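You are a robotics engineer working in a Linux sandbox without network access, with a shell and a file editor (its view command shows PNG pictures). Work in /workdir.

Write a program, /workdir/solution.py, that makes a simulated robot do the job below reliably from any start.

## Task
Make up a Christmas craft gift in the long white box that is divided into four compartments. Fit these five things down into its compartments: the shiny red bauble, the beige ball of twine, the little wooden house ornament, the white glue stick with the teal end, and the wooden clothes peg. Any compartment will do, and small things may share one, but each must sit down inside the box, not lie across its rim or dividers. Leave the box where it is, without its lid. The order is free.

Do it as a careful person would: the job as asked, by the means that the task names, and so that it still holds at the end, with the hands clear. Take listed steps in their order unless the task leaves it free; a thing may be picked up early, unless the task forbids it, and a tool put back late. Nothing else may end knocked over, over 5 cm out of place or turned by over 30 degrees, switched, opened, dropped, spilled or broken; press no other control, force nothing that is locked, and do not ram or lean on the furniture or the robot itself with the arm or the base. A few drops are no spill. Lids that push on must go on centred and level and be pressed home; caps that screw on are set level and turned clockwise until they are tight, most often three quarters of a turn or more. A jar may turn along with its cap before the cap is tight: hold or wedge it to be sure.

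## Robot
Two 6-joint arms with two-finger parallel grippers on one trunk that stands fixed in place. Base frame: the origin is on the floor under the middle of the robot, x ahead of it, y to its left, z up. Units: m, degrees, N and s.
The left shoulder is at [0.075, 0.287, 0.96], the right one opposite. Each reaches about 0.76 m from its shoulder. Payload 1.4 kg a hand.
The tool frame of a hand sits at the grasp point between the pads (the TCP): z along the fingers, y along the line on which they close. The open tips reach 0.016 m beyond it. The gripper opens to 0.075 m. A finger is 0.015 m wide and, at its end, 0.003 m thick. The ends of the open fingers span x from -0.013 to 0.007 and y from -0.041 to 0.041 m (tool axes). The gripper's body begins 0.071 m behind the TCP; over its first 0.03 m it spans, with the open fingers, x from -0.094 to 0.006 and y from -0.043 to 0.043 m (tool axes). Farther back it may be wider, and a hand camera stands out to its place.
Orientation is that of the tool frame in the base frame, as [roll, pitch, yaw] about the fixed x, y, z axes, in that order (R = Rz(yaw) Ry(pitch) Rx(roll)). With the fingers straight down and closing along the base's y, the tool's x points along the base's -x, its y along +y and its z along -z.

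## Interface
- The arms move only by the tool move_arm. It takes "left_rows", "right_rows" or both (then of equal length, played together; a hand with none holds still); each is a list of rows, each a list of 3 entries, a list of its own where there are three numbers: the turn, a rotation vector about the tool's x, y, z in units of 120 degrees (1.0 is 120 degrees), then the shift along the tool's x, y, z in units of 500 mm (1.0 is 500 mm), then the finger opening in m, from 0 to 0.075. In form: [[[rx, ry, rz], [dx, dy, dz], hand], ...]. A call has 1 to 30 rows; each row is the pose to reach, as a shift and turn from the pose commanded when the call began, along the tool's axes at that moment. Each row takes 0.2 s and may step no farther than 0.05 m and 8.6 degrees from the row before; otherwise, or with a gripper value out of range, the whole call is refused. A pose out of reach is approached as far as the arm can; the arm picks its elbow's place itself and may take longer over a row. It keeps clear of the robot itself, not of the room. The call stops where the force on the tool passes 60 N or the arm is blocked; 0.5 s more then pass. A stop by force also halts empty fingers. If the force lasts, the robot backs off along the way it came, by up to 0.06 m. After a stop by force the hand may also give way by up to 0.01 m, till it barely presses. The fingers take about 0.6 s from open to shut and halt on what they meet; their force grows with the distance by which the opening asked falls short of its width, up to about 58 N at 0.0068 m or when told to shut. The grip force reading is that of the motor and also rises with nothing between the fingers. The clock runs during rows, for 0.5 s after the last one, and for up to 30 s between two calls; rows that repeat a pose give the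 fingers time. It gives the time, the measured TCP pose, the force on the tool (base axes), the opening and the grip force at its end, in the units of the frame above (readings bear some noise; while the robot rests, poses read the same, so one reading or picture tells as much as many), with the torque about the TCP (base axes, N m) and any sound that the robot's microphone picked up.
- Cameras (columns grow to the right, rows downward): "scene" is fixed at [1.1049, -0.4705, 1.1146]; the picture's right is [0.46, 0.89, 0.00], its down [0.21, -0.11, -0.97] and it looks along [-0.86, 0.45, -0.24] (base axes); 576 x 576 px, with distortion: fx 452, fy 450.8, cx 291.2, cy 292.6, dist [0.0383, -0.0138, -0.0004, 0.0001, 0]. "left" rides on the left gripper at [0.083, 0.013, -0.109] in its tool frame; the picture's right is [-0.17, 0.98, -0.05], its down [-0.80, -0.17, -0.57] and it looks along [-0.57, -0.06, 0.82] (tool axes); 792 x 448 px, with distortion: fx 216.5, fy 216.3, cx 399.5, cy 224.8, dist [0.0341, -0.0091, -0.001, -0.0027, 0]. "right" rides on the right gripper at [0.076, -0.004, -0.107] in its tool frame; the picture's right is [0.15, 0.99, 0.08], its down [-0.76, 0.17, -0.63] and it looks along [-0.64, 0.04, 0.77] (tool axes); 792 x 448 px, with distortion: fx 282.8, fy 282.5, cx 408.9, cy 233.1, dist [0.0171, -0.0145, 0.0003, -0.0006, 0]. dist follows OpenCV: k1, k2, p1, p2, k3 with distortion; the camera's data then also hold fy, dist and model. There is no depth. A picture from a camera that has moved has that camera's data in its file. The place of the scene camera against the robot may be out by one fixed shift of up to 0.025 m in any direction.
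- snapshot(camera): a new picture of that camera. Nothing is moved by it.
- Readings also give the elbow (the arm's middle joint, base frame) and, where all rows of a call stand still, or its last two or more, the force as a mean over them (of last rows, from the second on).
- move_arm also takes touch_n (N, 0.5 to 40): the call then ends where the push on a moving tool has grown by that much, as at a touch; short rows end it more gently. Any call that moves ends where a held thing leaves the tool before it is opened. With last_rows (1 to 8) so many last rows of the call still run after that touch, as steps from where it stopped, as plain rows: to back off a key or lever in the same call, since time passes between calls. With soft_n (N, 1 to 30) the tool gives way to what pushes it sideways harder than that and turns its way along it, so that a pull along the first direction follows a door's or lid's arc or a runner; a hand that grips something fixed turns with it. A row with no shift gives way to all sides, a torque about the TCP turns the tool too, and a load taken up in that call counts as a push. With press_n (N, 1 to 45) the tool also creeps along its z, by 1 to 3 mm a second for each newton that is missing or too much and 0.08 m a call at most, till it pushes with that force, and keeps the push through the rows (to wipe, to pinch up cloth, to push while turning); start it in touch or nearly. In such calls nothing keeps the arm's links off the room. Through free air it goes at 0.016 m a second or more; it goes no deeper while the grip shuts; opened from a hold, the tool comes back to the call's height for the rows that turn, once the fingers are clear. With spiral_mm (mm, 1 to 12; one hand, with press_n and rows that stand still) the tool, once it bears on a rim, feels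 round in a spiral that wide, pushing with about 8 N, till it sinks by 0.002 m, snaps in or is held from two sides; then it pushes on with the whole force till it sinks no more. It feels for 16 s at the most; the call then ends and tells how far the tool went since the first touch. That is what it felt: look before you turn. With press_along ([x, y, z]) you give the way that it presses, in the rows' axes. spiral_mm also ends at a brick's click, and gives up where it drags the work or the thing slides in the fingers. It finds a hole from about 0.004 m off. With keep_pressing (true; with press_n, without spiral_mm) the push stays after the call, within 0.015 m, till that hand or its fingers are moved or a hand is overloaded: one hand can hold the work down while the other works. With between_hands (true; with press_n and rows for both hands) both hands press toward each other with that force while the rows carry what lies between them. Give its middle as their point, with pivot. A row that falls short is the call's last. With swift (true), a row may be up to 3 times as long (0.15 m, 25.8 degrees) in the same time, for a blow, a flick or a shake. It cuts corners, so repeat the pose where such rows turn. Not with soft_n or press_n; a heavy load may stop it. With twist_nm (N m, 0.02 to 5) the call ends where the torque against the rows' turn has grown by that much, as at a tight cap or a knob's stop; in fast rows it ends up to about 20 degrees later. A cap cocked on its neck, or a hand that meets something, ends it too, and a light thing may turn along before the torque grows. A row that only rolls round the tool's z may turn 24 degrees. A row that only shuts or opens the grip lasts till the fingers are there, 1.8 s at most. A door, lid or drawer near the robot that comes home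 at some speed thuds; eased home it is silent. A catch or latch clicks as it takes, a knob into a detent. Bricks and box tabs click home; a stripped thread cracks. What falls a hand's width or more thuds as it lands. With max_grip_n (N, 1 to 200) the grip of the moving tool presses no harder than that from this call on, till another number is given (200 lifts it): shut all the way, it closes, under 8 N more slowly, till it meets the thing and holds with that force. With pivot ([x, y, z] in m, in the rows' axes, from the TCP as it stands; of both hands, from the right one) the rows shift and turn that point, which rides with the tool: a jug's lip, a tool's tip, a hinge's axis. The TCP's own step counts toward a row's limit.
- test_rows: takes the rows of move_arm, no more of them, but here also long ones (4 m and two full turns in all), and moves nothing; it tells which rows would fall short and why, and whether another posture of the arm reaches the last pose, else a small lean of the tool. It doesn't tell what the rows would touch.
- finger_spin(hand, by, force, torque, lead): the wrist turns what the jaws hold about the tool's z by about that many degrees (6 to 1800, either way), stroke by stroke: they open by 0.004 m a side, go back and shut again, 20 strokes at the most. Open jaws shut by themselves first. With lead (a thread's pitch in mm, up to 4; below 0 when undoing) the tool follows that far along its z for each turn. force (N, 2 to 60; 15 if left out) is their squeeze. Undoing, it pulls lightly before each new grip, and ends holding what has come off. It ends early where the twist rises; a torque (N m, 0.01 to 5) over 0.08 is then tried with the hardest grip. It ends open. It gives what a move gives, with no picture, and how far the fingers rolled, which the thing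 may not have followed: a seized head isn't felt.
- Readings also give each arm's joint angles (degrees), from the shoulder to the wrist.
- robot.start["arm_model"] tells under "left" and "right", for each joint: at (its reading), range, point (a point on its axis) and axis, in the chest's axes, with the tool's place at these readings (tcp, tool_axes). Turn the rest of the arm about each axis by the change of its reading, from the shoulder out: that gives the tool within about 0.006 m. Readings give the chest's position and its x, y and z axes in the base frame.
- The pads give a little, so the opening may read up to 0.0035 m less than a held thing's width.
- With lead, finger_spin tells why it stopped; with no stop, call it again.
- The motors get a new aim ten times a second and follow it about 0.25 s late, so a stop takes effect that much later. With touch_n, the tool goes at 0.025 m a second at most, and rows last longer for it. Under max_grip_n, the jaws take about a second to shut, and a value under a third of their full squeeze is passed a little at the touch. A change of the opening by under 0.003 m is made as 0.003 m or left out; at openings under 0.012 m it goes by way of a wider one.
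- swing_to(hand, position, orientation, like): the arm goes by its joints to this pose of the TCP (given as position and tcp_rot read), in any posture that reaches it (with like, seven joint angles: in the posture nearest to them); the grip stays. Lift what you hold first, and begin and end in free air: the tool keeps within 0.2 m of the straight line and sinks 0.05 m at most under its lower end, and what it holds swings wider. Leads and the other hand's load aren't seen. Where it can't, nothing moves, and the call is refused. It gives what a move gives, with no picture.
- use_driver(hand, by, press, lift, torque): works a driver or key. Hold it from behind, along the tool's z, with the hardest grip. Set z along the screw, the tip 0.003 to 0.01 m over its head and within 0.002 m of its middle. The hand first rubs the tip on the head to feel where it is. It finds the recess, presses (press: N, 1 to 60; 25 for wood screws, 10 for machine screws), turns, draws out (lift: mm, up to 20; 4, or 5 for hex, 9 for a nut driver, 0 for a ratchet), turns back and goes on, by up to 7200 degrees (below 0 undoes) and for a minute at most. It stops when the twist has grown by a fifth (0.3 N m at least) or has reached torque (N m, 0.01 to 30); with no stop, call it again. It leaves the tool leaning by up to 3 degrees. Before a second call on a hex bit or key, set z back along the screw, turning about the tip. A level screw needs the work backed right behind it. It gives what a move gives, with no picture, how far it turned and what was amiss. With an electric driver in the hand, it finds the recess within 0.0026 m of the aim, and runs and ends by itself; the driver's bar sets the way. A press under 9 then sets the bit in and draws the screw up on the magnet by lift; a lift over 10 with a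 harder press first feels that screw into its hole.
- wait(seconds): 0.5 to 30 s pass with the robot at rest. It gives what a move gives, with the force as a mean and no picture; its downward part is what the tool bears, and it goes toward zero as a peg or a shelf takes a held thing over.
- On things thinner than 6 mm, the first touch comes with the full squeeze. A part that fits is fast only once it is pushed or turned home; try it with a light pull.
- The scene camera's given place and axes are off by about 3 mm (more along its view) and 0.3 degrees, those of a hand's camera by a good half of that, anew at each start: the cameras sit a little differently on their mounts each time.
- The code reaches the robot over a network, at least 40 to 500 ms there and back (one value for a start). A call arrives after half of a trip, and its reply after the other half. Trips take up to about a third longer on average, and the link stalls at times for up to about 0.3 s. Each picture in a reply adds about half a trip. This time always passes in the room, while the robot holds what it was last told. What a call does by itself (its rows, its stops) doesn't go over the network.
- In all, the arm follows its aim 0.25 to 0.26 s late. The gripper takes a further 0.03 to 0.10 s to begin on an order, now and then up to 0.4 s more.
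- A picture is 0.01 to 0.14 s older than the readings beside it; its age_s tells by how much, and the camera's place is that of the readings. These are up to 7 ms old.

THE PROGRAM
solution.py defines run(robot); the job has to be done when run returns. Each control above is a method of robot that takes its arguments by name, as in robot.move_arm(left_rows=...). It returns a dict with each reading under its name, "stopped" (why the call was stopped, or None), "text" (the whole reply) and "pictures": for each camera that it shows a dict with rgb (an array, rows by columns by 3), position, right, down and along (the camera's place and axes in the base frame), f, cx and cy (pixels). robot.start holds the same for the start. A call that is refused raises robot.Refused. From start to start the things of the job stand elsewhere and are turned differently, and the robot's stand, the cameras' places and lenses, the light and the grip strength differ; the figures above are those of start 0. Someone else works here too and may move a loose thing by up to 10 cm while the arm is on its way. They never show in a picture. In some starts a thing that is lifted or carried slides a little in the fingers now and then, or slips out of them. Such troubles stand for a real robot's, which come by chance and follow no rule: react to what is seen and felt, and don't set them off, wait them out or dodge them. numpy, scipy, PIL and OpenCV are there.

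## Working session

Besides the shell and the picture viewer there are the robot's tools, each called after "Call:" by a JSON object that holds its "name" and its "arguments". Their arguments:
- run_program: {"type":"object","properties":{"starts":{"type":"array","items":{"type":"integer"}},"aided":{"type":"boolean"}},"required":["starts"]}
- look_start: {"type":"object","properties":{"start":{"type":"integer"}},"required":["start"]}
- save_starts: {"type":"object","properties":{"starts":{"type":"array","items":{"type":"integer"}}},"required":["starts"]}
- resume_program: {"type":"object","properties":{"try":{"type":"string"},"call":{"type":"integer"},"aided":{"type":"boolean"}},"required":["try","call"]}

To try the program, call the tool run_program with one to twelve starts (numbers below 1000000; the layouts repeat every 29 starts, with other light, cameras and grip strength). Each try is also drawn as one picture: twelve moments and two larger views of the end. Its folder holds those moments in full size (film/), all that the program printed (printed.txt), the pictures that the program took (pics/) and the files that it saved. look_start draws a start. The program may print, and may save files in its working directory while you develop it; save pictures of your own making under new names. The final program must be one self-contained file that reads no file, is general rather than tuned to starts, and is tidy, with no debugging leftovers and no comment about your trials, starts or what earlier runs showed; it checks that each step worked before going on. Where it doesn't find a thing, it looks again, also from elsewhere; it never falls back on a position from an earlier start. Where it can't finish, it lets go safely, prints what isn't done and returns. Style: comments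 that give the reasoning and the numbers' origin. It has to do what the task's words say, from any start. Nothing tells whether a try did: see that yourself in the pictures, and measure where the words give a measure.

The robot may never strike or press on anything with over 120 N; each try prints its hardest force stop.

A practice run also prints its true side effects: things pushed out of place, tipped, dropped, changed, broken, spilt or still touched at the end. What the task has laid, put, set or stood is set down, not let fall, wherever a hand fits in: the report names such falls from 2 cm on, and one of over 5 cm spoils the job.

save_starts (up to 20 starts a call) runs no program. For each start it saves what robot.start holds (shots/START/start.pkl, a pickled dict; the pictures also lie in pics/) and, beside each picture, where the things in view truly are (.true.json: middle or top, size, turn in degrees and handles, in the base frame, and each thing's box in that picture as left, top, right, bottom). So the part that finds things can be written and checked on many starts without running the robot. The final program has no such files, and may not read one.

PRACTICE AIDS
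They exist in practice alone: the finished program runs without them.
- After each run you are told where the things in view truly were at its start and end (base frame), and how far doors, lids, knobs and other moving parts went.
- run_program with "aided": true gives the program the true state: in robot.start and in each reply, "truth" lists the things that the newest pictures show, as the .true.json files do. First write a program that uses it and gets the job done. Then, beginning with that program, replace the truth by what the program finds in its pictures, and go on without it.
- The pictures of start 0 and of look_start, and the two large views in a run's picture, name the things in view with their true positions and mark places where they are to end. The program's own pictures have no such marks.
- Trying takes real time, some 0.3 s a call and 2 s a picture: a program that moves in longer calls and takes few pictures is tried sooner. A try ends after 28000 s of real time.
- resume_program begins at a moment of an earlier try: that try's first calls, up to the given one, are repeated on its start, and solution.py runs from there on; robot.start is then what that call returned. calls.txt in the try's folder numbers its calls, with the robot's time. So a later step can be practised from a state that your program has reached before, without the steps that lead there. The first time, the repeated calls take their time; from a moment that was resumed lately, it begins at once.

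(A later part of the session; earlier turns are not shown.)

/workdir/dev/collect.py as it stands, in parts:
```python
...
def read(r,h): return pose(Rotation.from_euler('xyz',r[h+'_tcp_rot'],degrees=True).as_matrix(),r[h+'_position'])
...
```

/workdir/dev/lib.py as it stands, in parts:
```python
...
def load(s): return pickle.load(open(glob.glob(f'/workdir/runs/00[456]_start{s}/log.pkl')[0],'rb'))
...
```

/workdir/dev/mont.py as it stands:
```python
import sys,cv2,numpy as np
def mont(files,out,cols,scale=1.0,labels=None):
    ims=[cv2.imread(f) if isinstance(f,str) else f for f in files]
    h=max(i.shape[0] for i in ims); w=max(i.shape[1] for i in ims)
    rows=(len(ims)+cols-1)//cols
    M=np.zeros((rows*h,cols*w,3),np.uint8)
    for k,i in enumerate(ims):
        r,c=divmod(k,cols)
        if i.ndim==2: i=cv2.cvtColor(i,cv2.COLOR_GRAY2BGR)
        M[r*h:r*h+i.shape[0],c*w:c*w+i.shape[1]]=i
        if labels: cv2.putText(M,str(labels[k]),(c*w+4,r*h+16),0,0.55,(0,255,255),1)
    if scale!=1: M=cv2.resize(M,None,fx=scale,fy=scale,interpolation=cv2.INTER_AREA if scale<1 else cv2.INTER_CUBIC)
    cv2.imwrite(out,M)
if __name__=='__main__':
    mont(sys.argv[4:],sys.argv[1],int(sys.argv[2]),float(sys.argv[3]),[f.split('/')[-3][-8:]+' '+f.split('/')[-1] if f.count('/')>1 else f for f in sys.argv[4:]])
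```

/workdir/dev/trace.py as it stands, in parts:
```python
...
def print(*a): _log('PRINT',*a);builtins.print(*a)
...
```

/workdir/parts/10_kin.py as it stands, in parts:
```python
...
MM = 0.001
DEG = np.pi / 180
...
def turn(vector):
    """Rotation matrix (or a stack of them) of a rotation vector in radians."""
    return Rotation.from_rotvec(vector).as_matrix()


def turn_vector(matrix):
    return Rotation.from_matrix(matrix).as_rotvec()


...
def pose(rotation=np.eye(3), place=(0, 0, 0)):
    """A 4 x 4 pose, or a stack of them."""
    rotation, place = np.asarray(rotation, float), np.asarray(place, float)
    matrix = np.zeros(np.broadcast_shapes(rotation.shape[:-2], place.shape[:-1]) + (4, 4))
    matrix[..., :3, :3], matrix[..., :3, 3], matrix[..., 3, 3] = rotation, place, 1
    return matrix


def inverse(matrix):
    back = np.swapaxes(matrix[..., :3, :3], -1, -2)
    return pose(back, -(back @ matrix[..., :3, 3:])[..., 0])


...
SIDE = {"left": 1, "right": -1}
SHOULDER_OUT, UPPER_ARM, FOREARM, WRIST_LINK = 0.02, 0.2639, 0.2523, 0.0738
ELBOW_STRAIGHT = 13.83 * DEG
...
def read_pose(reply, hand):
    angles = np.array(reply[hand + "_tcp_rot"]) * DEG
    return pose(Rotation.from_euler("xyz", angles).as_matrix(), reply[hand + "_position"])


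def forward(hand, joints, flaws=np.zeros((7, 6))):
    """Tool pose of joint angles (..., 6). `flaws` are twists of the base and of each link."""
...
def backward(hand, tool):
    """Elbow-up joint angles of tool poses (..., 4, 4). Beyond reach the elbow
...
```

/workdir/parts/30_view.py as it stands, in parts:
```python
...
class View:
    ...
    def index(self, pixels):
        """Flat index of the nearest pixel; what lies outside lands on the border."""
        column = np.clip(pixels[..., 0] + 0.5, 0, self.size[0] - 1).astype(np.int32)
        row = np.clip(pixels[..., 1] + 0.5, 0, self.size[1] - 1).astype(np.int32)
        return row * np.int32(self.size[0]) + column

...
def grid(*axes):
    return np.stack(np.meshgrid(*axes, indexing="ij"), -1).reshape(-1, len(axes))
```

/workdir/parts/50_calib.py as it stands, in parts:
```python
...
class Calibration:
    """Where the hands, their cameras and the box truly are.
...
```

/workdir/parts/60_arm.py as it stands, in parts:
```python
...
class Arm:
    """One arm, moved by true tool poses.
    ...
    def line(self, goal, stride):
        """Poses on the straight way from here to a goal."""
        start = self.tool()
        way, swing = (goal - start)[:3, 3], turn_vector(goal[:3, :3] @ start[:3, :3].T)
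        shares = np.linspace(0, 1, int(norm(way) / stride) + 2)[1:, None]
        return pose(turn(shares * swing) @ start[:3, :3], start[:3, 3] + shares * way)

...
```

```bash
cd /workdir && ls runs | tail -30; cat dev/aims.py dev/build.sh dev/seg.sh dev/ed.py dev/smoke.py dev/replay.py dev/lib.py; ls runs/012_start11 | head -20
```

```text
005_start8
005_start9
006_start3
007_start0
008_start0
008_start1
008_start3
009_start0
010_start1
010_start2
010_start3
010_start4
011_start1
011_start11
011_start2
011_start3
011_start4
011_start5
011_start6
011_start7
012_start11
012_start13
012_start15
012_start18
012_start25
012_start3
012_start4
012_start5
012_start6
012_start7
import os; os.environ["OMP_NUM_THREADS"]=os.environ["OPENBLAS_NUM_THREADS"]="1"
import sys,pickle
run=sys.argv[1]
src=open(f'/workdir/runs/{run}/solution.py').read().split('# ---- development tracing')[0]
exec(src)
rec=pickle.load(open(f'/workdir/runs/{sys.argv[1]}/rec.pkl','rb'));OUT=[]
class Fake:
    start=rec[0];n=0
    def move_arm(s,**k):
        s.n+=1;r=rec[s.n];assert 'left_position' in r,s.n
        OUT.append((s.n,k.copy(),r));return r
    def snapshot(s,**k): s.n+=1;assert 'left_position' not in rec[s.n],s.n;return rec[s.n]
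try: Job(Fake()).do()
except BaseException as e: print('end',repr(e))
print(len(OUT),len(rec))
pickle.dump(({k:v for k,v in rec[0].items() if k!='pictures'},OUT),open(f'/workdir/dev/aims_{sys.argv[1]}.pkl','wb'))
#!/bin/bash
# dev/build.sh [extra files]: solution.py = parts + extras
cd /workdir; cat parts/*.py "$@" > solution.py; python -m py_compile solution.py && wc -l solution.py
#!/bin/bash
# dev/seg.sh run from to : log lines by call number
awk -v a=$2 -v b=$3 '{n=substr($1,2)+0; if(n>=a&&n<=b) print}' /workdir/runs/$1/log.txt | sed 's/  */ /g; s/\[ /[/g; s/\. / /g; s/\.\]/]/g' | cut -c1-${4:-200}
def ed(f,*pairs):
    import glob
    p=glob.glob(f'/workdir/parts/{f}*')[0] if f[0].isdigit() else f'/workdir/{f}';s=open(p).read()
    for x in pairs:
        assert s.count(x[0])==1,(f,x[0],s.count(x[0]))
        if len(x)==2: s=s.replace(*x)
        else: a=s.index(x[0]);b=s.index(x[1],a);s=s[:a]+x[2]+s[b:]
    open(p,'w').write(s)
# runs solution.py against an echo robot whose pictures are the nearest recorded ones
import os; os.environ["OMP_NUM_THREADS"]=os.environ["OPENBLAS_NUM_THREADS"]="1"
import sys,pickle
rec=pickle.load(open(f'/workdir/runs/{sys.argv[1]}/rec.pkl','rb'));LIM=int(sys.argv[2]);os.makedirs('/tmp/smoke',exist_ok=True);os.chdir('/tmp/smoke')
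exec(open('/workdir/solution.py').read())
class Echo:
    class Refused(Exception):pass
    start=rec[0];n=0;P={h:read_pose(rec[0],h) for h in SIDE};G={h:.075 for h in SIDE};pics=[r for r in rec[1:] if 'left_position' not in r];k=0
    def move_arm(s,**k):
        h='left' if 'left_rows' in k else 'right';a,b,g=k[h+'_rows'][-1];s.P[h]=s.P[h]@twist(np.r_[np.array(b)*.5,np.array(a)*120*DEG]);s.G[h]=max(g,.012)
        return {'t':0,'stopped':None,h+'_position':list(s.P[h][:3,3]),h+'_tcp_rot':Rotation.from_matrix(s.P[h][:3,:3]).as_euler('xyz',degrees=True).tolist(),h+'_finger_gap':s.G[h],h+'_ft_force':0,h+'_grip_force':0}
    def snapshot(s,camera):
        s.n+=1
        if s.n>LIM: raise KeyError('end')
        return min([r for r in s.pics if camera in r['pictures']],key=lambda r:norm(r['pictures'][camera]['position']-apply(s.P[camera],np.array([[.08,0,-.108]]))[0]))
run(Echo())
from lib import *
class Done(Exception): pass
class Fake:
    def __init__(s,run): s.rec=pickle.load(open(glob.glob(f'/workdir/runs/{run}/rec.pkl')[-1],'rb'));s.start=s.rec[0];s.n=0
    def move_arm(s,**k): s.n+=1;return s.rec[s.n]
    def snapshot(s,**k): s.n+=1;return s.rec[s.n]
def views(run,upto=10**9):
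    """calibrated views of a run: dict call->view, and the calibration"""
    R=Fake(run);cal=Calibration(R.start);sc=Scene(cal);A={h:Arm(R,h,cal) for h in SIDE};V={};own=[]
    for n,r in enumerate(R.rec[1:upto+1],1):
        if 'left_position' in r:
            for a in A.values(): a.note(r)
            continue
        h=list(r['pictures'])[0];R.n=n-1;v=sc.look(A[h],fingers=len(V)<6);v.n=n;V[n]=v;v.truth={t['name']:t for t in r.get('truth',[])}
        if len(V)<=6:
            own.append(v)
            if len(own)==3: cal.find_box(own[::-1]);own=[]
        else: cal.sight_box(v)
        if len(V)==6:
            for w in V.values(): w.pose=cal.camera(w);w.box=cal.box()
        v.box=cal.box()
    return V,cal,R
def true_in(v,name,R):
    t={**{t['name']:t for t in R.start['truth']},**v.truth};B=boxpose(t[LONG['box']])
    if B[:3,0]@v.box[:3,0]<0: B=B@pose(about(2,np.pi))
    return v.box@inverse(B)@tpose2(t[LONG[name]],name,B[2,3])
import os; os.environ["OMP_NUM_THREADS"]=os.environ["OPENBLAS_NUM_THREADS"]="1"
import sys,glob,pickle,time,os
sys.path.insert(0,'/workdir/dev')
for _f in sorted(glob.glob('/workdir/parts/*.py')): exec(compile(open(_f).read(),_f,'exec'))
from mont import mont
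np.set_printoptions(precision=2,suppress=True,linewidth=200)
cv2.setNumThreads(1)
LONG={'box':'divided bauble box','twine':'ball of twine','house':'wooden house ornament','bauble':'boxed bauble','glue':'glue stick','peg':'clothes peg'}
def load(s): return pickle.load(open(glob.glob(f'/workdir/runs/00[456]_start{s}/log.pkl')[0],'rb'))
def readp(r,h): return pose(Rotation.from_euler('xyz',r[h+'_tcp_rot'],degrees=True).as_matrix(),r[h+'_position'])
def boxpose(t): return pose(about(2,t['yaw']*DEG),t['centre'][:2]+[(t['foot_top_z'][0]+t['centre'][2]-0.033)/2])
def draw(view,items,scale=1,crop=None,mask=False):
    im=view.rgb[...,::-1].copy()
    if mask: im[view.usable==0]//=2
    o=np.zeros(2)
    if crop is not None:
        c,r=crop; o=np.round(np.array(c)-r); im=cv2.warpAffine(im,np.float32([[1,0,-o[0]],[0,1,-o[1]]]),(2*r,2*r))
    im=cv2.resize(im,None,fx=scale,fy=scale,interpolation=cv2.INTER_CUBIC)
    for sh,T,col in items:
        _,P,px,st=view.outline(sh,T[None])
        for p,s,z in zip(px,st,P[:,2]):
            if z<0.02: continue
            a=((p-s*.25-o+.5)*scale-.5)*16; b=((p+s*.25-o+.5)*scale-.5)*16
            if abs(a).max()<1e6: cv2.line(im,tuple(int(x) for x in a),tuple(int(x) for x in b),col,1,cv2.LINE_AA,4)
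    return im
def cview(s,i,d,_c={}):
    if not _c:_c['c']=pickle.load(open('/workdir/dev/cams.pkl','rb'));_c['b']=pickle.load(open('/workdir/dev/boxfit.pkl','rb'))
    v=View(d['log'][i]['pic']);v.pose=_c['c'][s][i];v.usable=_c['b'][s][i][4].copy();return v
def tru(d,i,n):
    for j in list(range(i,-1,-1)):
        for t in d['log'][j]['truth']:
            if t['name']==LONG[n]: return t
    return d['truth'][LONG[n]]
TH=dict(bauble=BAUBLE,twine=TWINE,glue=GLUE,house=HOUSE,peg=PEG)
def tpose2(t,n,z):
    T=pose(about(2,(t['yaw']+dict(glue=90,house=-30).get(n,0))*DEG),t['centre'][:2]+[z])
    return T@pose(place=(dict(bauble=-0.023,house=-0.002).get(n,0),0,0))@TH[n].rests[0][0]
aims.pkl
b002.jpg
b004.jpg
b009.jpg
b011.jpg
b013.jpg
b015.jpg
b022.jpg
b037.jpg
b042.jpg
b064.jpg
b066.jpg
b072.jpg
b086.jpg
b101.jpg
b104.jpg
b106.jpg
b114.jpg
b129.jpg
b153.jpg
```

```bash
cd /workdir && cat > dev/fr2.py <<'E'
from lib import *
D=[]
for f in sorted(glob.glob('/workdir/runs/012_*/aims.pkl')):
    A=pickle.load(open(f,'rb'))
    for h in SIDE:
        B=[a for a in A if a[1]==h]
        if len(B)<20: continue
        aim=np.array([a[3] for a in B]);j=np.array([a[6] for a in B]);dr=np.array([a[5] for a in B]);
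        j=j+Arm.PLAY*dr
        e=(aim-j)/DEG
        out=[]
        for k in range(6):
            # robust fit e = b + f*drag
            X=np.c_[np.ones(len(e)),dr[:,k]];w=np.ones(len(e))
            for _ in range(10):
                c=np.linalg.lstsq(X*w[:,None],e[:,k]*w,rcond=None)[0];r=e[:,k]-X@c;w=1/np.sqrt(1+(r/.1)**2)
            out.append(f'{c[0]:5.2f} {c[1]:4.2f} ({1.48*np.median(abs(r)):.2f})')
        print(f.split('/')[3],h[0],len(B),' | '.join(out))
E
cd dev && python fr2.py
```

```text
012_start11 l 83  0.09 0.21 (0.09) |  0.00 0.50 (0.29) | -0.16 0.40 (0.46) | -0.03 0.40 (0.33) | -0.01 0.11 (0.10) | -0.01 0.19 (0.11)
012_start11 r 220  0.01 0.20 (0.13) | -0.27 0.73 (0.41) |  0.26 0.51 (0.81) | -0.19 0.36 (0.60) | -0.02 0.14 (0.12) | -0.02 0.19 (0.13)
012_start15 l 73  0.06 0.21 (0.09) | -0.07 0.74 (0.21) | -0.19 0.37 (0.44) | -0.02 0.28 (0.54) | -0.12 0.34 (0.12) |  0.02 0.20 (0.12)
012_start15 r 120  0.02 0.22 (0.08) | -0.08 0.76 (0.24) |  0.06 0.41 (0.40) | -0.16 0.26 (0.36) | -0.03 0.13 (0.16) | -0.07 0.30 (0.11)
012_start18 l 41  0.01 0.21 (0.08) | -0.11 0.74 (0.36) |  0.18 0.05 (0.35) | -0.10 0.12 (0.31) |  0.03 0.18 (0.09) | -0.00 0.12 (0.11)
012_start18 r 154 -0.05 0.19 (0.11) |  0.03 0.65 (0.43) | -0.18 0.29 (0.70) |  0.21 0.33 (0.50) |  0.04 0.12 (0.14) |  0.01 0.21 (0.17)
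012_start3 l 156  0.04 0.17 (0.08) | -0.06 0.78 (0.30) | -0.36 0.46 (0.60) |  0.13 0.38 (0.46) | -0.03 0.19 (0.10) |  0.00 0.27 (0.13)
012_start3 r 40 -0.04 0.12 (0.09) | -0.13 0.72 (0.38) |  0.02 0.23 (0.36) | -0.12 0.28 (0.19) | -0.04 0.12 (0.12) |  0.06 0.21 (0.05)
012_start4 l 81  0.02 0.15 (0.09) | -0.11 0.76 (0.35) | -0.13 0.50 (0.76) | -0.15 0.29 (0.59) |  0.06 0.28 (0.11) |  0.03 0.19 (0.14)
012_start4 r 131 -0.10 0.15 (0.08) | -0.23 0.75 (0.33) | -0.13 0.37 (0.49) |  0.14 0.35 (0.36) |  0.09 0.21 (0.11) | -0.03 0.22 (0.12)
012_start6 l 47  0.00 0.19 (0.08) |  0.02 0.64 (0.32) | -0.03 0.28 (0.47) | -0.01 0.32 (0.45) |  0.01 0.44 (0.18) |  0.04 0.27 (0.19)
012_start6 r 160  0.01 0.15 (0.08) |  0.06 0.68 (0.42) | -0.31 0.44 (0.64) |  0.08 0.30 (0.45) |  0.07 0.26 (0.14) | -0.02 0.18 (0.10)
012_start7 l 139  0.12 0.21 (0.13) | -0.06 0.74 (0.49) | -0.60 0.91 (0.85) |  0.03 0.39 (0.57) |  0.10 0.15 (0.16) |  0.06 0.15 (0.16)
012_start7 r 96  0.01 0.13 (0.14) |  0.04 0.52 (0.62) | -0.40 0.72 (0.80) |  0.25 0.46 (0.78) |  0.05 0.22 (0.13) | -0.02 0.19 (0.15)
```

```bash
cd /workdir && cat > dev/fr3.py <<'E'
from lib import *
run,h,a0,a1=sys.argv[1],sys.argv[2],int(sys.argv[3]),int(sys.argv[4])
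A=pickle.load(open(f'/workdir/runs/{run}/aims.pkl','rb'));R=pickle.load(open(f'/workdir/runs/{run}/rec.pkl','rb'))
prev=None
for n,hand,aims,aim,goal,drag,j,trim,load in A:
    if hand!=h: continue
    j=j+Arm.PLAY*drag
    if prev is not None and a0<=n<=a1:
        print(n,'dAim',((aim-prev[0])/DEG)[1:4],'dJ',((j-prev[1])/DEG)[1:4],'lag',((aim-j)/DEG)[1:4],'J',(j/DEG)[1:4].round(),'lagxyz',((forward(h,aim)-forward(h,j))[:3,3]/MM).round(1),'F',R[n][h+'_ft_force'],'dt %.1f'%(R[n]['t']-prev[2]))
    prev=aim,j,R[n]['t']
E
cd dev && python fr3.py 012_start7 left 30 130 | cut -c1-220
```

```text
30 dAim [0. 0. 0.] dJ [ 0.12 -0.28 -0.06] lag [ 0.56 -0.16 -0.12] J [52. 75. 42.] lagxyz [-1.  -0.5 -3.8] F [0.2, 0.1, 1.4] dt 2.6
32 dAim [ -6.65 -17.73  23.64] dJ [ -5.17 -17.55  23.18] lag [-0.92 -0.34  0.34] J [46. 57. 66.] lagxyz [ 1.3 -0.   9. ] F [-1.2, 0.7, -2.3] dt 3.3
33 dAim [ 18.05 -30.11   3.01] dJ [ 16.81 -30.1    2.87] lag [ 0.32 -0.34  0.48] J [63. 27. 68.] lagxyz [ 2.3  5.4 -1.6] F [-8.5, 7.3, -1.8] dt 1.7
34 dAim [ 1.24  2.01 -2.12] dJ [ 1.76  0.72 -1.35] lag [-0.2   0.95 -0.3 ] J [65. 28. 67.] lagxyz [ 0.9  4.  -2.9] F [-7.2, 5.4, -1.1] dt 0.8
35 dAim [-0.46  3.67 -2.45] dJ [ 0.2   2.26 -1.24] lag [-0.86  2.35 -1.51] J [65. 30. 66.] lagxyz [ 3.1  5.6 -2.9] F [-0.5, 0.0, 1.2] dt 0.9
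36 dAim [-0.94  0.93 -0.59] dJ [-0.71  2.3  -1.76] lag [-1.09  0.98 -0.34] J [64. 32. 64.] lagxyz [1.5 3.  5.3] F [-1.9, 0.9, -1.3] dt 0.8
37 dAim [-0.29  0.56 -0.27] dJ [-0.4   1.53 -0.63] lag [-0.98  0.02  0.01] J [64. 34. 63.] lagxyz [3.  1.8 9. ] F [8.0, -6.7, 0.7] dt 0.8
38 dAim [ 0.86 -1.3   0.61] dJ [ 0.1  -0.12  0.11] lag [-0.21 -1.16  0.52] J [64. 34. 64.] lagxyz [3.5 0.9 7.6] F [1.7, -1.4, 0.6] dt 0.9
40 dAim [ 3.2  -5.7   3.21] dJ [ 1.14 -4.84  2.39] lag [ 1.85 -2.02  1.34] J [65. 29. 66.] lagxyz [-2.6 -0.8 -8. ] F [-7.8, 7.5, -1.9] dt 1.3
41 dAim [-2.    3.74 -2.47] dJ [-0.13  2.62 -1.66] lag [-0.02 -0.9   0.53] J [65. 31. 64.] lagxyz [ 1.1 -0.3  4.5] F [-0.3, 1.5, 0.0] dt 0.8
42 dAim [-0.27  3.27 -2.7 ] dJ [ 0.24  1.52 -1.34] lag [-0.52  0.85 -0.84] J [65. 33. 63.] lagxyz [ 0.9 -0.8  1.2] F [1.0, 0.6, 0.5] dt 0.9
43 dAim [ 1.05  1.78 -1.87] dJ [ 0.9   1.37 -1.92] lag [-0.38  1.26 -0.79] J [66. 34. 61.] lagxyz [-0.9  0.3 -2.4] F [-11.6, 8.5, -1.2] dt 0.9
44 dAim [ 0.61  1.26 -1.35] dJ [ 0.42  2.38 -1.94] lag [-0.19  0.14 -0.2 ] J [67. 37. 59.] lagxyz [ 0.4 -0.7  1.2] F [3.3, -2.3, 1.0] dt 0.8
45 dAim [ 1.06 -1.4  -0.09] dJ [ 0.83 -2.21  0.25] lag [ 0.05  0.95 -0.53] J [68. 34. 59.] lagxyz [-1.4  0.9 -5.1] F [-11.5, 10.9, 0.3] dt 0.8
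46 dAim [-1.82  3.53 -1.9 ] dJ [ 0.1   3.14 -1.44] lag [-1.88  1.34 -0.99] J [68. 38. 58.] lagxyz [ 1.8 -2.5 11.7] F [9.1, -6.3, -1.6] dt 0.9
47 dAim [ 2.27 -2.34  1.09] dJ [ 0.14 -0.3  -0.28] lag [ 0.25 -0.71  0.38] J [68. 37. 58.] lagxyz [-0.4 -2.   1. ] F [-2.8, 2.6, 1.5] dt 0.8
48 dAim [ 1.07  1.06 -1.76] dJ [ 0.56  0.25 -1.45] lag [0.75 0.1  0.06] J [68. 37. 56.] lagxyz [-2.4  1.2 -7.8] F [1.5, -0.2, 1.4] dt 0.9
49 dAim [-1.16  1.83 -1.33] dJ [ 0.12  1.65 -1.27] lag [-0.52  0.28  0.  ] J [68. 39. 55.] lagxyz [-0.1 -0.4  3.5] F [6.8, -5.2, -0.9] dt 0.8
50 dAim [ 1.66  0.22 -0.86] dJ [ 0.63  0.46 -0.59] lag [ 0.51  0.05 -0.26] J [69. 40. 54.] lagxyz [-0.7 -0.1 -4.9] F [-7.5, 6.4, -0.1] dt 0.8
51 dAim [0. 0. 0.] dJ [ 0.29  0.23 -1.12] lag [ 0.21 -0.18  0.86] J [69. 40. 53.] lagxyz [-3.   1.4 -2. ] F [6.3, -3.6, 0.5] dt 1.3
52 dAim [0. 0. 0.] dJ [-0.06  0.15 -0.09] lag [ 0.28 -0.33  0.94] J [69. 40. 53.] lagxyz [-2.9  1.3 -1.9] F [4.6, -2.9, 1.2] dt 1.2
53 dAim [-5.71 -0.79  5.12] dJ [-4.22 -0.92  5.83] lag [-1.21 -0.2   0.24] J [65. 39. 59.] lagxyz [ 1.2 -2.1 12.3] F [0.7, -1.0, -2.5] dt 1.6
54 dAim [-1.92 -9.94  9.64] dJ [ -2.   -10.3   10.15] lag [-1.13  0.16 -0.27] J [63. 29. 69.] lagxyz [ 1.3 -1.  10.2] F [1.1, -0.8, -1.4] dt 2.1
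55 dAim [-2.88  0.29 13.5 ] dJ [-2.78 -2.29 14.6 ] lag [-1.23  2.74 -1.37] J [60. 26. 84.] lagxyz [-2.9 -0.4 -1.6] F [7.0, -5.6, 1.4] dt 1.7
57 dAim [-53.11  60.65  -0.31] dJ [-53.68  62.9   -1.42] lag [-0.66  0.48 -0.27] J [ 7. 89. 82.] lagxyz [-1.4 -0.1  0.8] F [6.3, 2.6, 3.1] dt 17.8
```

```bash
cd /workdir && cat > dev/fr4.py <<'E'
from lib import *
for run in sys.argv[1:]:
    R=pickle.load(open(f'/workdir/runs/{run}/rec.pkl','rb'));cal=Calibration(R[0])
    for n in range(1,len(R)):
        if 'left_position' not in R[n] and 'left_position' in R[n-1]:
            h=list(R[n]['pictures'])[0];p=R[n]['pictures'][h]
            axes=np.array([p['right'],p['down'],p['along']]).T
            T=pose(turn(turn_vector(axes)),p['position'])@inverse(cal.mount[h]);T0=read_pose(R[n-1],h)
            print(n,h[0],'J',(backward(h,T)/DEG).round()[1:4],'d',((T-T0)[:3,3]/MM).round(1),'dj',((backward(h,T)-backward(h,T0))/DEG)[1:4], p.get('age_s'))
E
cd dev && python fr4.py 012_start7 | cut -c1-220; cat exp3.py
```

```text
2 l J [12. 84. 86.] d [-0.1  0.6  0.2] dj [ 0.01 -0.04  0.08] 0.026
4 l J [38. 49. 86.] d [-0.3 -0.2  0.4] dj [-0.07  0.03  0.03] 0.028
6 l J [37. 51. 86.] d [-0.3 -0.5  0.3] dj [ 0.05 -0.16  0.11] 0.023
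9 r J [11. 84. 86.] d [-0.1  0.1 -0.2] dj [ 0.02  0.04 -0.02] 0.038
11 r J [38. 48. 87.] d [-0.   0.2 -0.2] dj [ 0.04 -0.02  0.02] 0.033
13 r J [37. 51. 87.] d [-0.5  0.8 -0.2] dj [ 0.08 -0.06  0.05] 0.038
16 l J [41. 61. 67.] d [ 0.1 -0.   0.3] dj [ 0.16 -0.35  0.29] 0.023
26 l J [50. 72. 47.] d [0.1 0.1 0.4] dj [ 0.07 -0.24  0.28] 0.035
31 l J [52. 74. 43.] d [-0.   0.1  0.2] dj [ 0.05 -0.14  0.18] 0.037
39 l J [64. 33. 64.] d [0.2 0.1 0.4] dj [ 0.23 -0.56  0.37] 0.025
56 l J [61. 26. 84.] d [-0.1  0.3  0.4] dj [ 0.31 -0.71  0.51] 0.043
59 r J [53. 41. 72.] d [-0.2  1.   0.3] dj [-0.09  0.09 -0.03] 0.018
65 r J [64. 43. 58.] d [-0.1 -0.2 -0.1] dj [-0.07  0.16 -0.11] 0.03
72 r J [65. 49. 52.] d [ 0.  -0.2 -0.1] dj [ 0.08 -0.14  0.1 ] 0.046
80 r J [66. 28. 74.] d [0.1 0.5 0.3] dj [ 0.15 -0.35  0.16] 0.025
97 r J [47. 50. 58.] d [ 0.3  0.  -0.4] dj [-0.05  0.2  -0.22] 0.024
99 r J [36. 80. 72.] d [-0.5 -0.2 -0.4] dj [-0.02  0.12  0.02] 0.035
104 r J [38. 95. 51.] d [-0.8 -0.2 -0.5] dj [-0.01  0.09  0.08] 0.02
112 r J [ 42. 101.  39.] d [-0.2  0.   0.1] dj [-0.02  0.01  0.06] 0.029
119 r J [63. 38. 35.] d [-0.1 -0.  -0.3] dj [-0.04  0.14 -0.09] 0.023
139 r J [64. 35. 37.] d [-0.2  0.2 -0. ] dj [-0.14  0.3  -0.2 ] 0.028
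158 r J [50. 54. 43.] d [ 0.4 -0.1 -0.2] dj [ 0.08 -0.09 -0.  ] 0.042
160 r J [57. 44. 54.] d [-0.1  0.1 -0. ] dj [-0.04  0.1  -0.06] 0.038
163 l J [46. 55. 79.] d [0.2 0.2 0.1] dj [ 0.19 -0.37  0.27] 0.018
169 l J [45. 71. 60.] d [0.  0.5 0.2] dj [ 0.06 -0.16  0.19] 0.029
180 l J [49. 78. 49.] d [ 0.1  0.3 -0. ] dj [ 0.1  -0.19  0.21] 0.031
188 l J [69. 26. 45.] d [-0.3  0.3  0.2] dj [-0.23  0.39 -0.13] 0.016
204 l J [66. 32. 41.] d [0.  0.1 0.2] dj [-0.22  0.41 -0.27] 0.016
220 l J [50. 46. 48.] d [-0.5  0.1 -0.6] dj [ 0.11 -0.16  0.26] 0.037
222 l J [ 17. 111.   6.] d [-1.4  1.8  0.2] dj [-0.28  0.24  0.16] 0.032
230 l J [37. 86. 10.] d [-0.4  0.6  0.2] dj [-0.08  0.06  0.07] 0.044
243 l J [44. 94. -5.] d [0.  0.5 0.1] dj [ 0.   -0.08  0.13] 0.025
249 l J [57. 42. 45.] d [ 0.2 -0.3  1.4] dj [-0.09 -0.1   0.04] 0.036
268 l J [56. 47. 41.] d [-0.2  0.2  0.1] dj [-0.14  0.26 -0.13] 0.024

import pickle
def run(robot):
  LOG=[]
  for h in SIDE:
    S={'aim':backward(h,read_pose(robot.start,h))}
    def send(aims,tag,goal=None):
        rows=[S['aim']]
        for a in aims:
            n=int(max(abs(a-rows[-1]).max()/(3.5*DEG),0))+1;rows+=list(np.linspace(rows[-1],a,n+1)[1:])
        for f in range(0,len(rows)-1,30):
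            P=forward(h,np.array(rows[f:f+31]))
            r=robot.move_arm(**{h+'_rows':[[list(s[3:]/(120*DEG)),list(s[:3]/.5),.075] for s in untwist(inverse(P[0])@P[1:])]})
        S['aim']=rows[-1];LOG.append((h,tag,e,rows[-1],goal,{k:v for k,v in r.items() if k!='text'}))
    F=np.array([0.14, 0.55, 0.45, 0.35, 0.15, 0.2])*DEG
    for e in 80,45,34,26:
        Ts=[pointing(h,np.array([x,.36*SIDE[h],.94]),18,0) for x in np.arange(.3,.7,.001)]
        T=min(Ts,key=lambda T:abs(backward(h,T)[2]/DEG-e));q=backward(h,T)
        send([q],'go',q)
        for k in range(3):
            send([backward(h,shifted(T,RANDOM.normal(0,.005,3)*[.2,1,1]))]+[q+F*a*(-1)**i for i,a in enumerate(np.linspace(2.5,.5,9))]+[q],'ditherA',q)
        for k in range(3):
            send([backward(h,shifted(T,RANDOM.normal(0,.005,3)*[.2,1,1]))]+[q+F*[1,1,-1,1,1,1]*a*(-1)**i for i,a in enumerate(np.linspace(2.5,.5,9))]+[q],'ditherB',q)
        drag=np.zeros(6);last=q
        for k in [1,2,3,4,5,4,3,2]:
            g=backward(h,shifted(T,-k*.012*UP));drag=np.clip(drag+(g-last)/(.25*DEG),-1,1);last=g
            send([g+F*drag],f'step{k}',g)
  pickle.dump(LOG,open('log.pkl','wb'))
```

```bash
cd /workdir && cat > dev/fr5.py <<'E'
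from lib import *
from scipy.optimize import least_squares
def jr(r,h):
    q=np.delete(np.array(r[h+'_joint angles']),2);return q
for run in sys.argv[1:]:
  A=pickle.load(open(f'/workdir/runs/{run}/aims.pkl','rb'));R=pickle.load(open(f'/workdir/runs/{run}/rec.pkl','rb'))
  for h in SIDE:
    B=[a for a in A if a[1]==h]
    for a in B[30:34]: print(h,jr(R[a[0]],h),a[6]/DEG,a[3]/DEG)
E
cd dev && python fr5.py 012_start7 | cut -c1-220
```

```text
left [ 37.6  67.5  34.4  59.4  94.1 -52.7] [-37.47  67.52  34.39  59.38  -4.09  52.66] [-37.56  67.56  35.34  58.84  -3.97  52.69]
left [ 37.5  67.7  37.4  58.1  93.9 -52.7] [-37.34  67.62  37.53  57.94  -3.83  52.73] [-37.57  65.74  38.87  56.94  -3.97  52.68]
left [ 37.4  67.8  37.1  57.8  93.9 -52.7] [-37.29  67.76  37.23  57.66  -3.9   52.75] [-37.58  68.01  36.53  58.04  -3.93  52.67]
left [ 37.6  68.4  37.3  56.3  93.9 -52.7] [-37.5   68.32  37.48  56.21  -3.9   52.67] [-37.65  69.08  37.59  56.27  -3.9   52.61]
right [ 29.5  68.3  33.4  66.9  75.7 -49.4] [ 29.47  68.24  33.62  66.72 -14.27 -49.43] [ 29.39  68.77  32.76  67.   -14.36 -49.6 ]
right [ 29.5  68.9  35.8  64.9  75.7 -49.5] [ 29.42  68.75  36.11  64.69 -14.29 -49.43] [ 29.36  69.41  34.42  65.5  -14.36 -49.59]
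right [ 29.4  68.9  35.8  64.7  75.7 -49.5] [ 29.39  68.89  35.92  64.66 -14.23 -49.44] [ 29.37  71.01  32.05  66.37 -14.36 -49.54]
right [ 29.5  70.   34.3  64.7  75.7 -49.4] [ 29.43  69.96  34.42  64.69 -14.29 -49.49] [ 29.44  71.5   31.57  66.3  -14.36 -49.49]
```

```bash
cd /workdir && cat > dev/fr6.py <<'E'
from lib import *
from scipy.optimize import least_squares
S=[]
for f in sorted(glob.glob('/workdir/runs/012_*/aims.pkl')):
    A=pickle.load(open(f,'rb'))
    for h in SIDE:
        B=[a for a in A if a[1]==h]
        for p,a in zip(B,B[1:]):
            S.append((f.split('/')[3]+h[0],p[3],p[6],a[3],a[6],a[2][-2] if len(a[2])>1 else p[3],a[5]))
key=np.array([s[0] for s in S]);pa,pj,aim,j,pen,drag=[np.array([s[k] for s in S]) for k in range(1,7)]
# joint-2 lag with the radial mode taken out
bend=j[:,2]-ELBOW_STRAIGHT
def wristang(q):
    b=q[:,2]-ELBOW_STRAIGHT;return q[:,1]+np.arctan2(FOREARM*np.sin(b),UPPER_ARM+FOREARM*np.cos(b))
lag=(wristang(aim)-wristang(j))/DEG;mv=(wristang(j)-wristang(pj))/DEG;last=(wristang(aim)-wristang(pen))/DEG
sl=np.cumsum(j[:,1:4],-1)-[0,ELBOW_STRAIGHT,0];load=np.sin(sl)@[1,.6,.15]
import matplotlib;matplotlib.use('Agg');import matplotlib.pyplot as plt
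f,ax=plt.subplots(2,3,figsize=(15,9))
ax=ax.ravel()
ax[0].scatter(np.clip(mv,-4,4),lag,c=load,s=6,cmap='jet');ax[0].set_title('wrist angle lag vs move');ax[0].set_ylim(-2,2)
m=j[:,2]>50*DEG
for a,k in zip(ax[1:],[1,2,3,0,4]):
    a.scatter(np.clip((j-pj)[m,k]/DEG,-4,4),(aim-j)[m,k]/DEG,c=load[m],s=6,cmap='jet');a.set_title(f'j{k+1}');a.set_ylim(-2,2)
for a in ax:a.grid()
plt.tight_layout();plt.savefig('/tmp/fr.png',dpi=80)
E
cd dev && python fr6.py
```

```text
Traceback (most recent call last):
  File "/workdir/dev/fr6.py", line 17, in <module>
    import matplotlib;matplotlib.use('Agg');import matplotlib.pyplot as plt
    ^^^^^^^^^^^^^^^^^
ModuleNotFoundError: No module named 'matplotlib'
```

```bash
cd /workdir && python - <<'E'
s=open('dev/fr6.py').read();s=s[:s.index('import matplotlib')]
s+='''
def sc(x,y,c,t):
    im=np.full((400,400,3),255,np.uint8)
    for g in range(0,401,50): cv2.line(im,(g,0),(g,400),(220,)*3);cv2.line(im,(0,g),(400,g),(220,)*3)
    col=cv2.applyColorMap(np.uint8(np.clip((c-.6)/1.0,0,1)*255)[:,None],cv2.COLORMAP_JET)[:,0]
    for a,b,k in zip(np.clip(x,-3.7,3.7)+np.random.uniform(-.2,.2,len(x))*(abs(x)>3.7),y,col): cv2.circle(im,(int(200+a*50),int(200-b*100)),1,tuple(int(v) for v in k),-1)
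    cv2.putText(im,t,(5,15),0,.5,(0,0,0));return im
m=j[:,2]>50*DEG
ims=[sc(mv,lag,load,'wrist')]+[sc((j-pj)[m,k]/DEG,(aim-j)[m,k]/DEG,load[m],f'j{k+1}') for k in [1,2,3,0,4]]
cv2.imwrite('/tmp/fr.png',np.vstack([np.hstack(ims[:3]),np.hstack(ims[3:])]))
'''
open('dev/fr6.py','w').write(s)
E
cd dev && python fr6.py
```

```text
(no output)
```

View /tmp/fr.png

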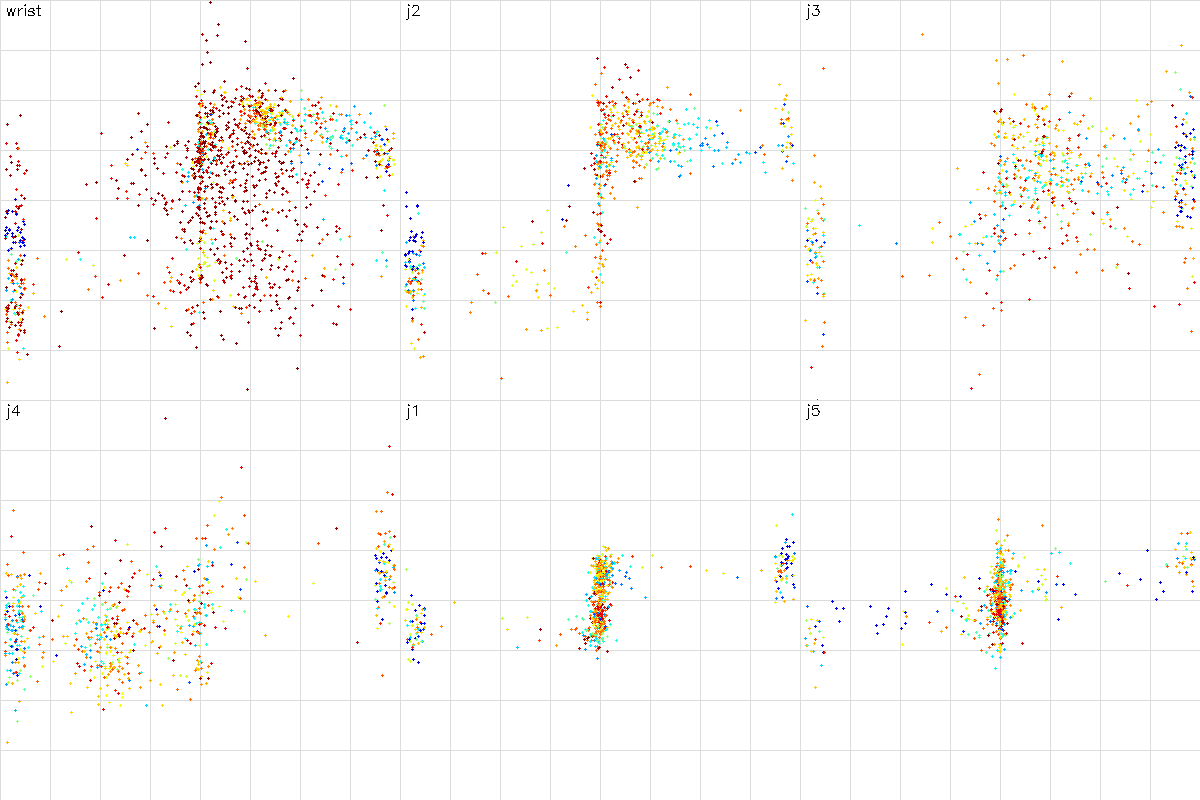

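```bash
cd /workdir && ls runs/012_start7 | grep -v jpg; ls runs/012_start7/film; python - <<'E'
import pickle
for s in 3,4,6,7,11,15,18:
    R=pickle.load(open(f'/workdir/runs/012_start{s}/rec.pkl','rb'))
    last={}
    for r in R:
        for t in r.get('truth',[]): last[t['name']]=t
    print(s,{k:v for k,v in last['boxed bauble'].items() if k not in('name','box','camera')}, last['divided bauble box']['foot_top_z'])
E
```

```text
aims.pkl
calls.txt
film
film.png
log.txt
pics
printed.txt
rec.pkl
solution.py
00_0s.png
01_38s.png
02_87s.png
03_98s.png
04_117s.png
05_154s.png
06_182s.png
07_223s.png
08_261s.png
09_297s.png
10_349s.png
11_405s.png
3 {'centre': [0.502, 0.115, 0.793], 'size': [0.055, 0.055, 0.102], 'yaw': 162.0, 'tilt': 104, 'foot_top_z': [0.746, 0.839]} [0.767, 0.833]
4 {'centre': [0.398, -0.063, 0.78], 'size': [0.055, 0.055, 0.102], 'yaw': -139.0, 'tilt': 108, 'foot_top_z': [0.727, 0.832]} [0.755, 0.821]
6 {'centre': [0.657, -0.008, 0.785], 'size': [0.055, 0.055, 0.102], 'yaw': 58.0, 'tilt': 95, 'foot_top_z': [0.744, 0.827]} [0.756, 0.822]
7 {'centre': [0.654, -0.016, 0.807], 'size': [0.055, 0.055, 0.102], 'yaw': 160.0, 'tilt': 48, 'foot_top_z': [0.745, 0.869]} [0.76, 0.826]
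11 {'centre': [0.647, -0.123, 0.8], 'size': [0.055, 0.055, 0.102], 'yaw': 158.0, 'tilt': 51, 'foot_top_z': [0.739, 0.86]} [0.753, 0.819]
15 {'centre': [0.611, -0.056, 0.789], 'size': [0.055, 0.055, 0.102], 'yaw': 175.0, 'tilt': 89, 'foot_top_z': [0.752, 0.825]} [0.757, 0.823]
18 {'centre': [0.539, -0.061, 0.788], 'size': [0.055, 0.055, 0.102], 'yaw': 32.0, 'tilt': 109, 'foot_top_z': [0.736, 0.841]} [0.764, 0.83]
```

```bash
cd /workdir && grep -n "bauble" runs/012_start7/log.txt | cut -c1-170; grep -n "bauble" runs/012_start11/log.txt | cut -c1-170; ls runs/012_start7/pics | tr '\n' ' '
```

```text
22:[13 38s]  find red bauble [6, 4, 2, 13, 11, 9] () -> 1.01 [-146.9 -193.5   25.4] rpy[  0. -10. -87.] 5s
164:[99 197s]  find red bauble [99] (0.02,) -> 1.09 [-148.2 -195.3   21.9] rpy[  0. -10. -87.] 1s
165:[99 197s]  find red bauble [99] (0.02,) -> 1.10 [-148.2 -195.3   21.9] rpy[  0. -10. -87.] 1s
174:[104 203s]  find red bauble [104] (0.02,) -> 1.02 [-149.  -194.2   21.4] rpy[  0. -10. -87.] 1s
175:[104 203s]  find red bauble [99, 104] (0.02,) -> 1.05 [-149.1 -194.6   21.6] rpy[  0. -10. -87.] 1s
247:[158 265s]  find red bauble [158] (0.042, 0.75) -> 0.72 [39.9 -2.2 45.3] rpy[-51.  26. 115.] 0s
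248:[158 265s]  find red bauble [158] (0.126, 0.75) -> 0.73 [39.9 -2.2 45.3] rpy[-51.  26. 115.] 0s
252:[160 269s]  find red bauble [160] (0.042, 0.75) -> 0.66 [39.9 -2.2 45.3] rpy[-51.  26. 115.] 0s
253:[160 269s]  find red bauble [160] (0.126, 0.75) -> 0.88 [32.1 -0.7 31.5] rpy[60. 20. 63.] 1s
22:[13 38s]  find red bauble [6, 4, 2, 13, 11, 9] () -> 0.96 [  77.2 -256.3   23.9] rpy[  0. -10. -38.] 5s
178:[106 211s]  find red bauble [106] (0.02,) -> 0.80 [  76.2 -257.1   19.9] rpy[ -0. -10. -37.] 1s
179:[106 211s]  find red bauble [106] (0.02,) -> 0.87 [  76.  -256.9   19.5] rpy[ -0. -10. -37.] 1s
191:[114 220s]  find red bauble [114] (0.02,) -> 0.72 [  76.9 -255.7   21.6] rpy[  0. -10. -32.] 1s
192:[114 220s]  find red bauble [106, 114] (0.02,) -> 0.76 [  76.6 -256.1   21.7] rpy[ -0. -10. -37.] 1s
284:[183 300s] PRINT The red bauble: it did not go down into its compartment.
306:[201 322s]  find red bauble [201] (0.042, 0.75) -> 0.84 [  94.4 -275.3   18. ] rpy[  0.  20. -23.] 1s
313:[203 335s]  find red bauble [203] (0.02,) -> 0.79 [  95.3 -271.8   24.2] rpy[ -0.  20. -28.] 1s
314:[203 335s]  find red bauble [203] (0.02,) -> 0.95 [  91.1 -266.    21.2] rpy[ -0.  20. -28.] 0s
323:[208 341s]  find red bauble [208] (0.02,) -> 0.83 [  92.1 -268.    22.3] rpy[ 60.  20. -28.] 1s
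324:[208 341s]  find red bauble [203, 208] (0.02,) -> 0.89 [  91.7 -267.2   20.8] rpy[ -0.  20. -28.] 1s
384:[252 394s]  find red bauble [252] (0.042, 0.75) -> 0.53 [98.5 -5.1 36.7] rpy[   9.   35. -109.] 0s
385:[252 394s]  find red bauble [252] (0.126, 0.75) -> 0.53 [98.5 -5.1 36.7] rpy[   9.   35. -109.] 0s
389:[254 399s]  find red bauble [254] (0.042, 0.75) -> 0.53 [98.5 -5.1 36.7] rpy[   9.   35. -109.] 0s
390:[254 399s]  find red bauble [254] (0.126, 0.75) -> 0.53 [98.5 -5.1 36.7] rpy[   9.   35. -109.] 0s
394:[256 402s]  find red bauble [256] (0.042, 0.75) -> 0.89 [101.7  20.2  30. ] rpy[ 60. -70. 170.] 1s
000_left.json 000_left.png 000_right.json 000_right.png 000_scene.json 000_scene.png 002_left.json 002_left.png 004_left.json 004_left.png 007_left.json 007_left.png 011_right.json 011_right.png 013_right.json 013_right.png 016_right.json 016_right.png 020_left.json 020_left.png 032_left.json 032_left.png 038_left.json 038_left.png 047_left.json 047_left.png 067_left.json 067_left.png 071_right.json 071_right.png 078_right.json 078_right.png 086_right.json 086_right.png 095_right.json 095_right.png 114_right.json 114_right.png 117_right.json 117_right.png 122_right.json 122_right.png 131_right.json 131_right.png 139_right.json 139_right.png 160_right.json 160_right.png 181_right.json 181_right.png 183_right.json 183_right.png 187_left.json 187_left.png 193_left.json 193_left.png 205_left.json 205_left.png 213_left.json 213_left.png 230_left.json 230_left.png 247_left.json 247_left.png 250_left.json 250_left.png 258_left.json 258_left.png 272_left.json 272_left.png 278_left.json 278_left.png 298_left.json 298_left.png 
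```

```bash
cd /workdir && dev/seg.sh 012_start7 104 160 190 | grep -v "MEM" | awk 'NR<200' | grep -v " mv r at" ; python dev/mont.py /tmp/m.png 2 0.7 runs/012_start7/f104.jpg runs/012_start7/h112.jpg runs/012_start7/h139.jpg runs/012_start7/f160.jpg runs/012_start11/f256.jpg runs/012_start11/f114.jpg
```

```text
[104 203s] pic 104 right tilt 27 cant 11 lean -24
[104 203s] box in pic 104 True 0.34 seen 0.24 [610.1 -26.8 765.8] -2.7
[104 203s] find red bauble [104] (0.02,) -> 1.02 [-149 -194.2 21.4] rpy[0 -10 -87] 1s
[104 203s] find red bauble [99, 104] (0.02,) -> 1.05 [-149.1 -194.6 21.6] rpy[0 -10 -87] 1s
[104 203s] revise 0s R2 risk 2.0 pick tilt 27 cant 11 lean -25 sk[0 -0] grasp [-3.8 0 6.7] place tilt 40 cant 10 lean 39 spot [33.9 -5.5 43.8] rpy[-51 30 113] room 5 1
[105 207s] lower (0.022,) miss [0.3 0.6 0.7]
[110 211s] lower () miss [-0.7 -0.3 0 ]
[111 214s] grip 0.0 gap 53.8 16.0 at [-146.7 -193.7 28.9]
[112 214s] pic 112 right tilt 27 cant 11 lean -24
[112 214s] in hand pic 112 0.87 seen 0.65 moved [-0.6 0.9 0.2] [0.6 3.7 -0 ]
[116 224s] lower (0.022,) miss [-1 2 -1.3]
[119 226s] pic 119 right tilt 43 cant 10 lean 42
[119 226s] in hand pic 119 0.96 seen 0.65 moved [0 -0.3 1.3] [0.3 -2.1 -0 ]
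[119 226s] box in pic 119 True 0.57 seen 0.44 [610.3 -26.5 765.7] -2.7
[119 226s] revise 0s R2 risk 1.9 pick tilt 26 cant 12 lean -23 sk[0 -0] grasp [-4.4 0.5 8.2] place tilt 42 cant 11 lean 41 spot [33.9 -5.5 43.8] rpy[-51 30 113] room 5 -1
[121 228s] lower (0.022,) miss [2.1 0.2 10.2]
[133 239s] lower () miss [-7.4 0.4 -41.1]
[136 243s] lower (0.022,) miss [0.9 2.4 0.6]
[139 244s] pic 139 right tilt 42 cant 11 lean 41
[139 244s] in hand pic 139 0.91 seen 0.66 moved [-0.9 -0.6 1.9] [-0.7 1.5 -0.1]
[139 244s] box in pic 139 True 0.49 seen 0.48 [611.8 -26.2 765.6] -2.8
[139 244s] revise 1s R2 risk 1.4 pick tilt 24 cant 11 lean -22 sk[-0 -2] grasp [-5.3 -0 10.1] place tilt 39 cant 11 lean 38 spot [35.6 -6 41 ] rpy[-46 27 117] room 3 1
[140 247s] lower (0.022,) miss [0.9 -0 10.1]
[152 257s] lower () miss [-3.8 -3.1 -4.1]
[153 259s] grip 61.8 gap 61.8 0.1 at [28.4 -3.9 46.4]
[154 260s] grip 58.5 gap 58.9 0.1 at [28.3 -3.9 46.4]
[158 265s] pic 158 right tilt 31 cant 25 lean 18
[158 265s] box in pic 158 True 0.54 seen 0.56 [611.4 -29 765.5] -3.1
[158 265s] find red bauble [158] (0.042, 0.75) -> 0.72 [39.9 -2.2 45.3] rpy[-51 26 115] 0s
[158 265s] find red bauble [158] (0.126, 0.75) -> 0.73 [39.9 -2.2 45.3] rpy[-51 26 115] 0s
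[160 269s] pic 160 right tilt 24 cant 23 lean -6
[160 269s] box in pic 160 True 0.48 seen 0.85 [611.1 -28.6 765.7] -3.0
[160 269s] find red bauble [160] (0.042, 0.75) -> 0.66 [39.9 -2.2 45.3] rpy[-51 26 115] 0s
[160 269s] find red bauble [160] (0.126, 0.75) -> 0.88 [32.1 -0.7 31.5] rpy[60 20 63] 1s
[160 269s] PLAN 3.9 L1 risk 0.7 pick tilt 31 cant 0 lean 31 sk[0 0] grasp [-4.7 0 3.7] place tilt 36 cant -15 lean 33 spot [-33.5 -17.3 37.6] rpy[-3 15 78] room 2 5
[160 269s] PLAN 3.9 L3 risk 3.2 pick tilt 55 cant 0 lean 55 sk[0 -0] grasp [3.8 0.4 26.7] place tilt 57 cant -5 lean 57 spot [97.1 17.2 44.4] rpy[-5 -2 -22] room 5 -0
```

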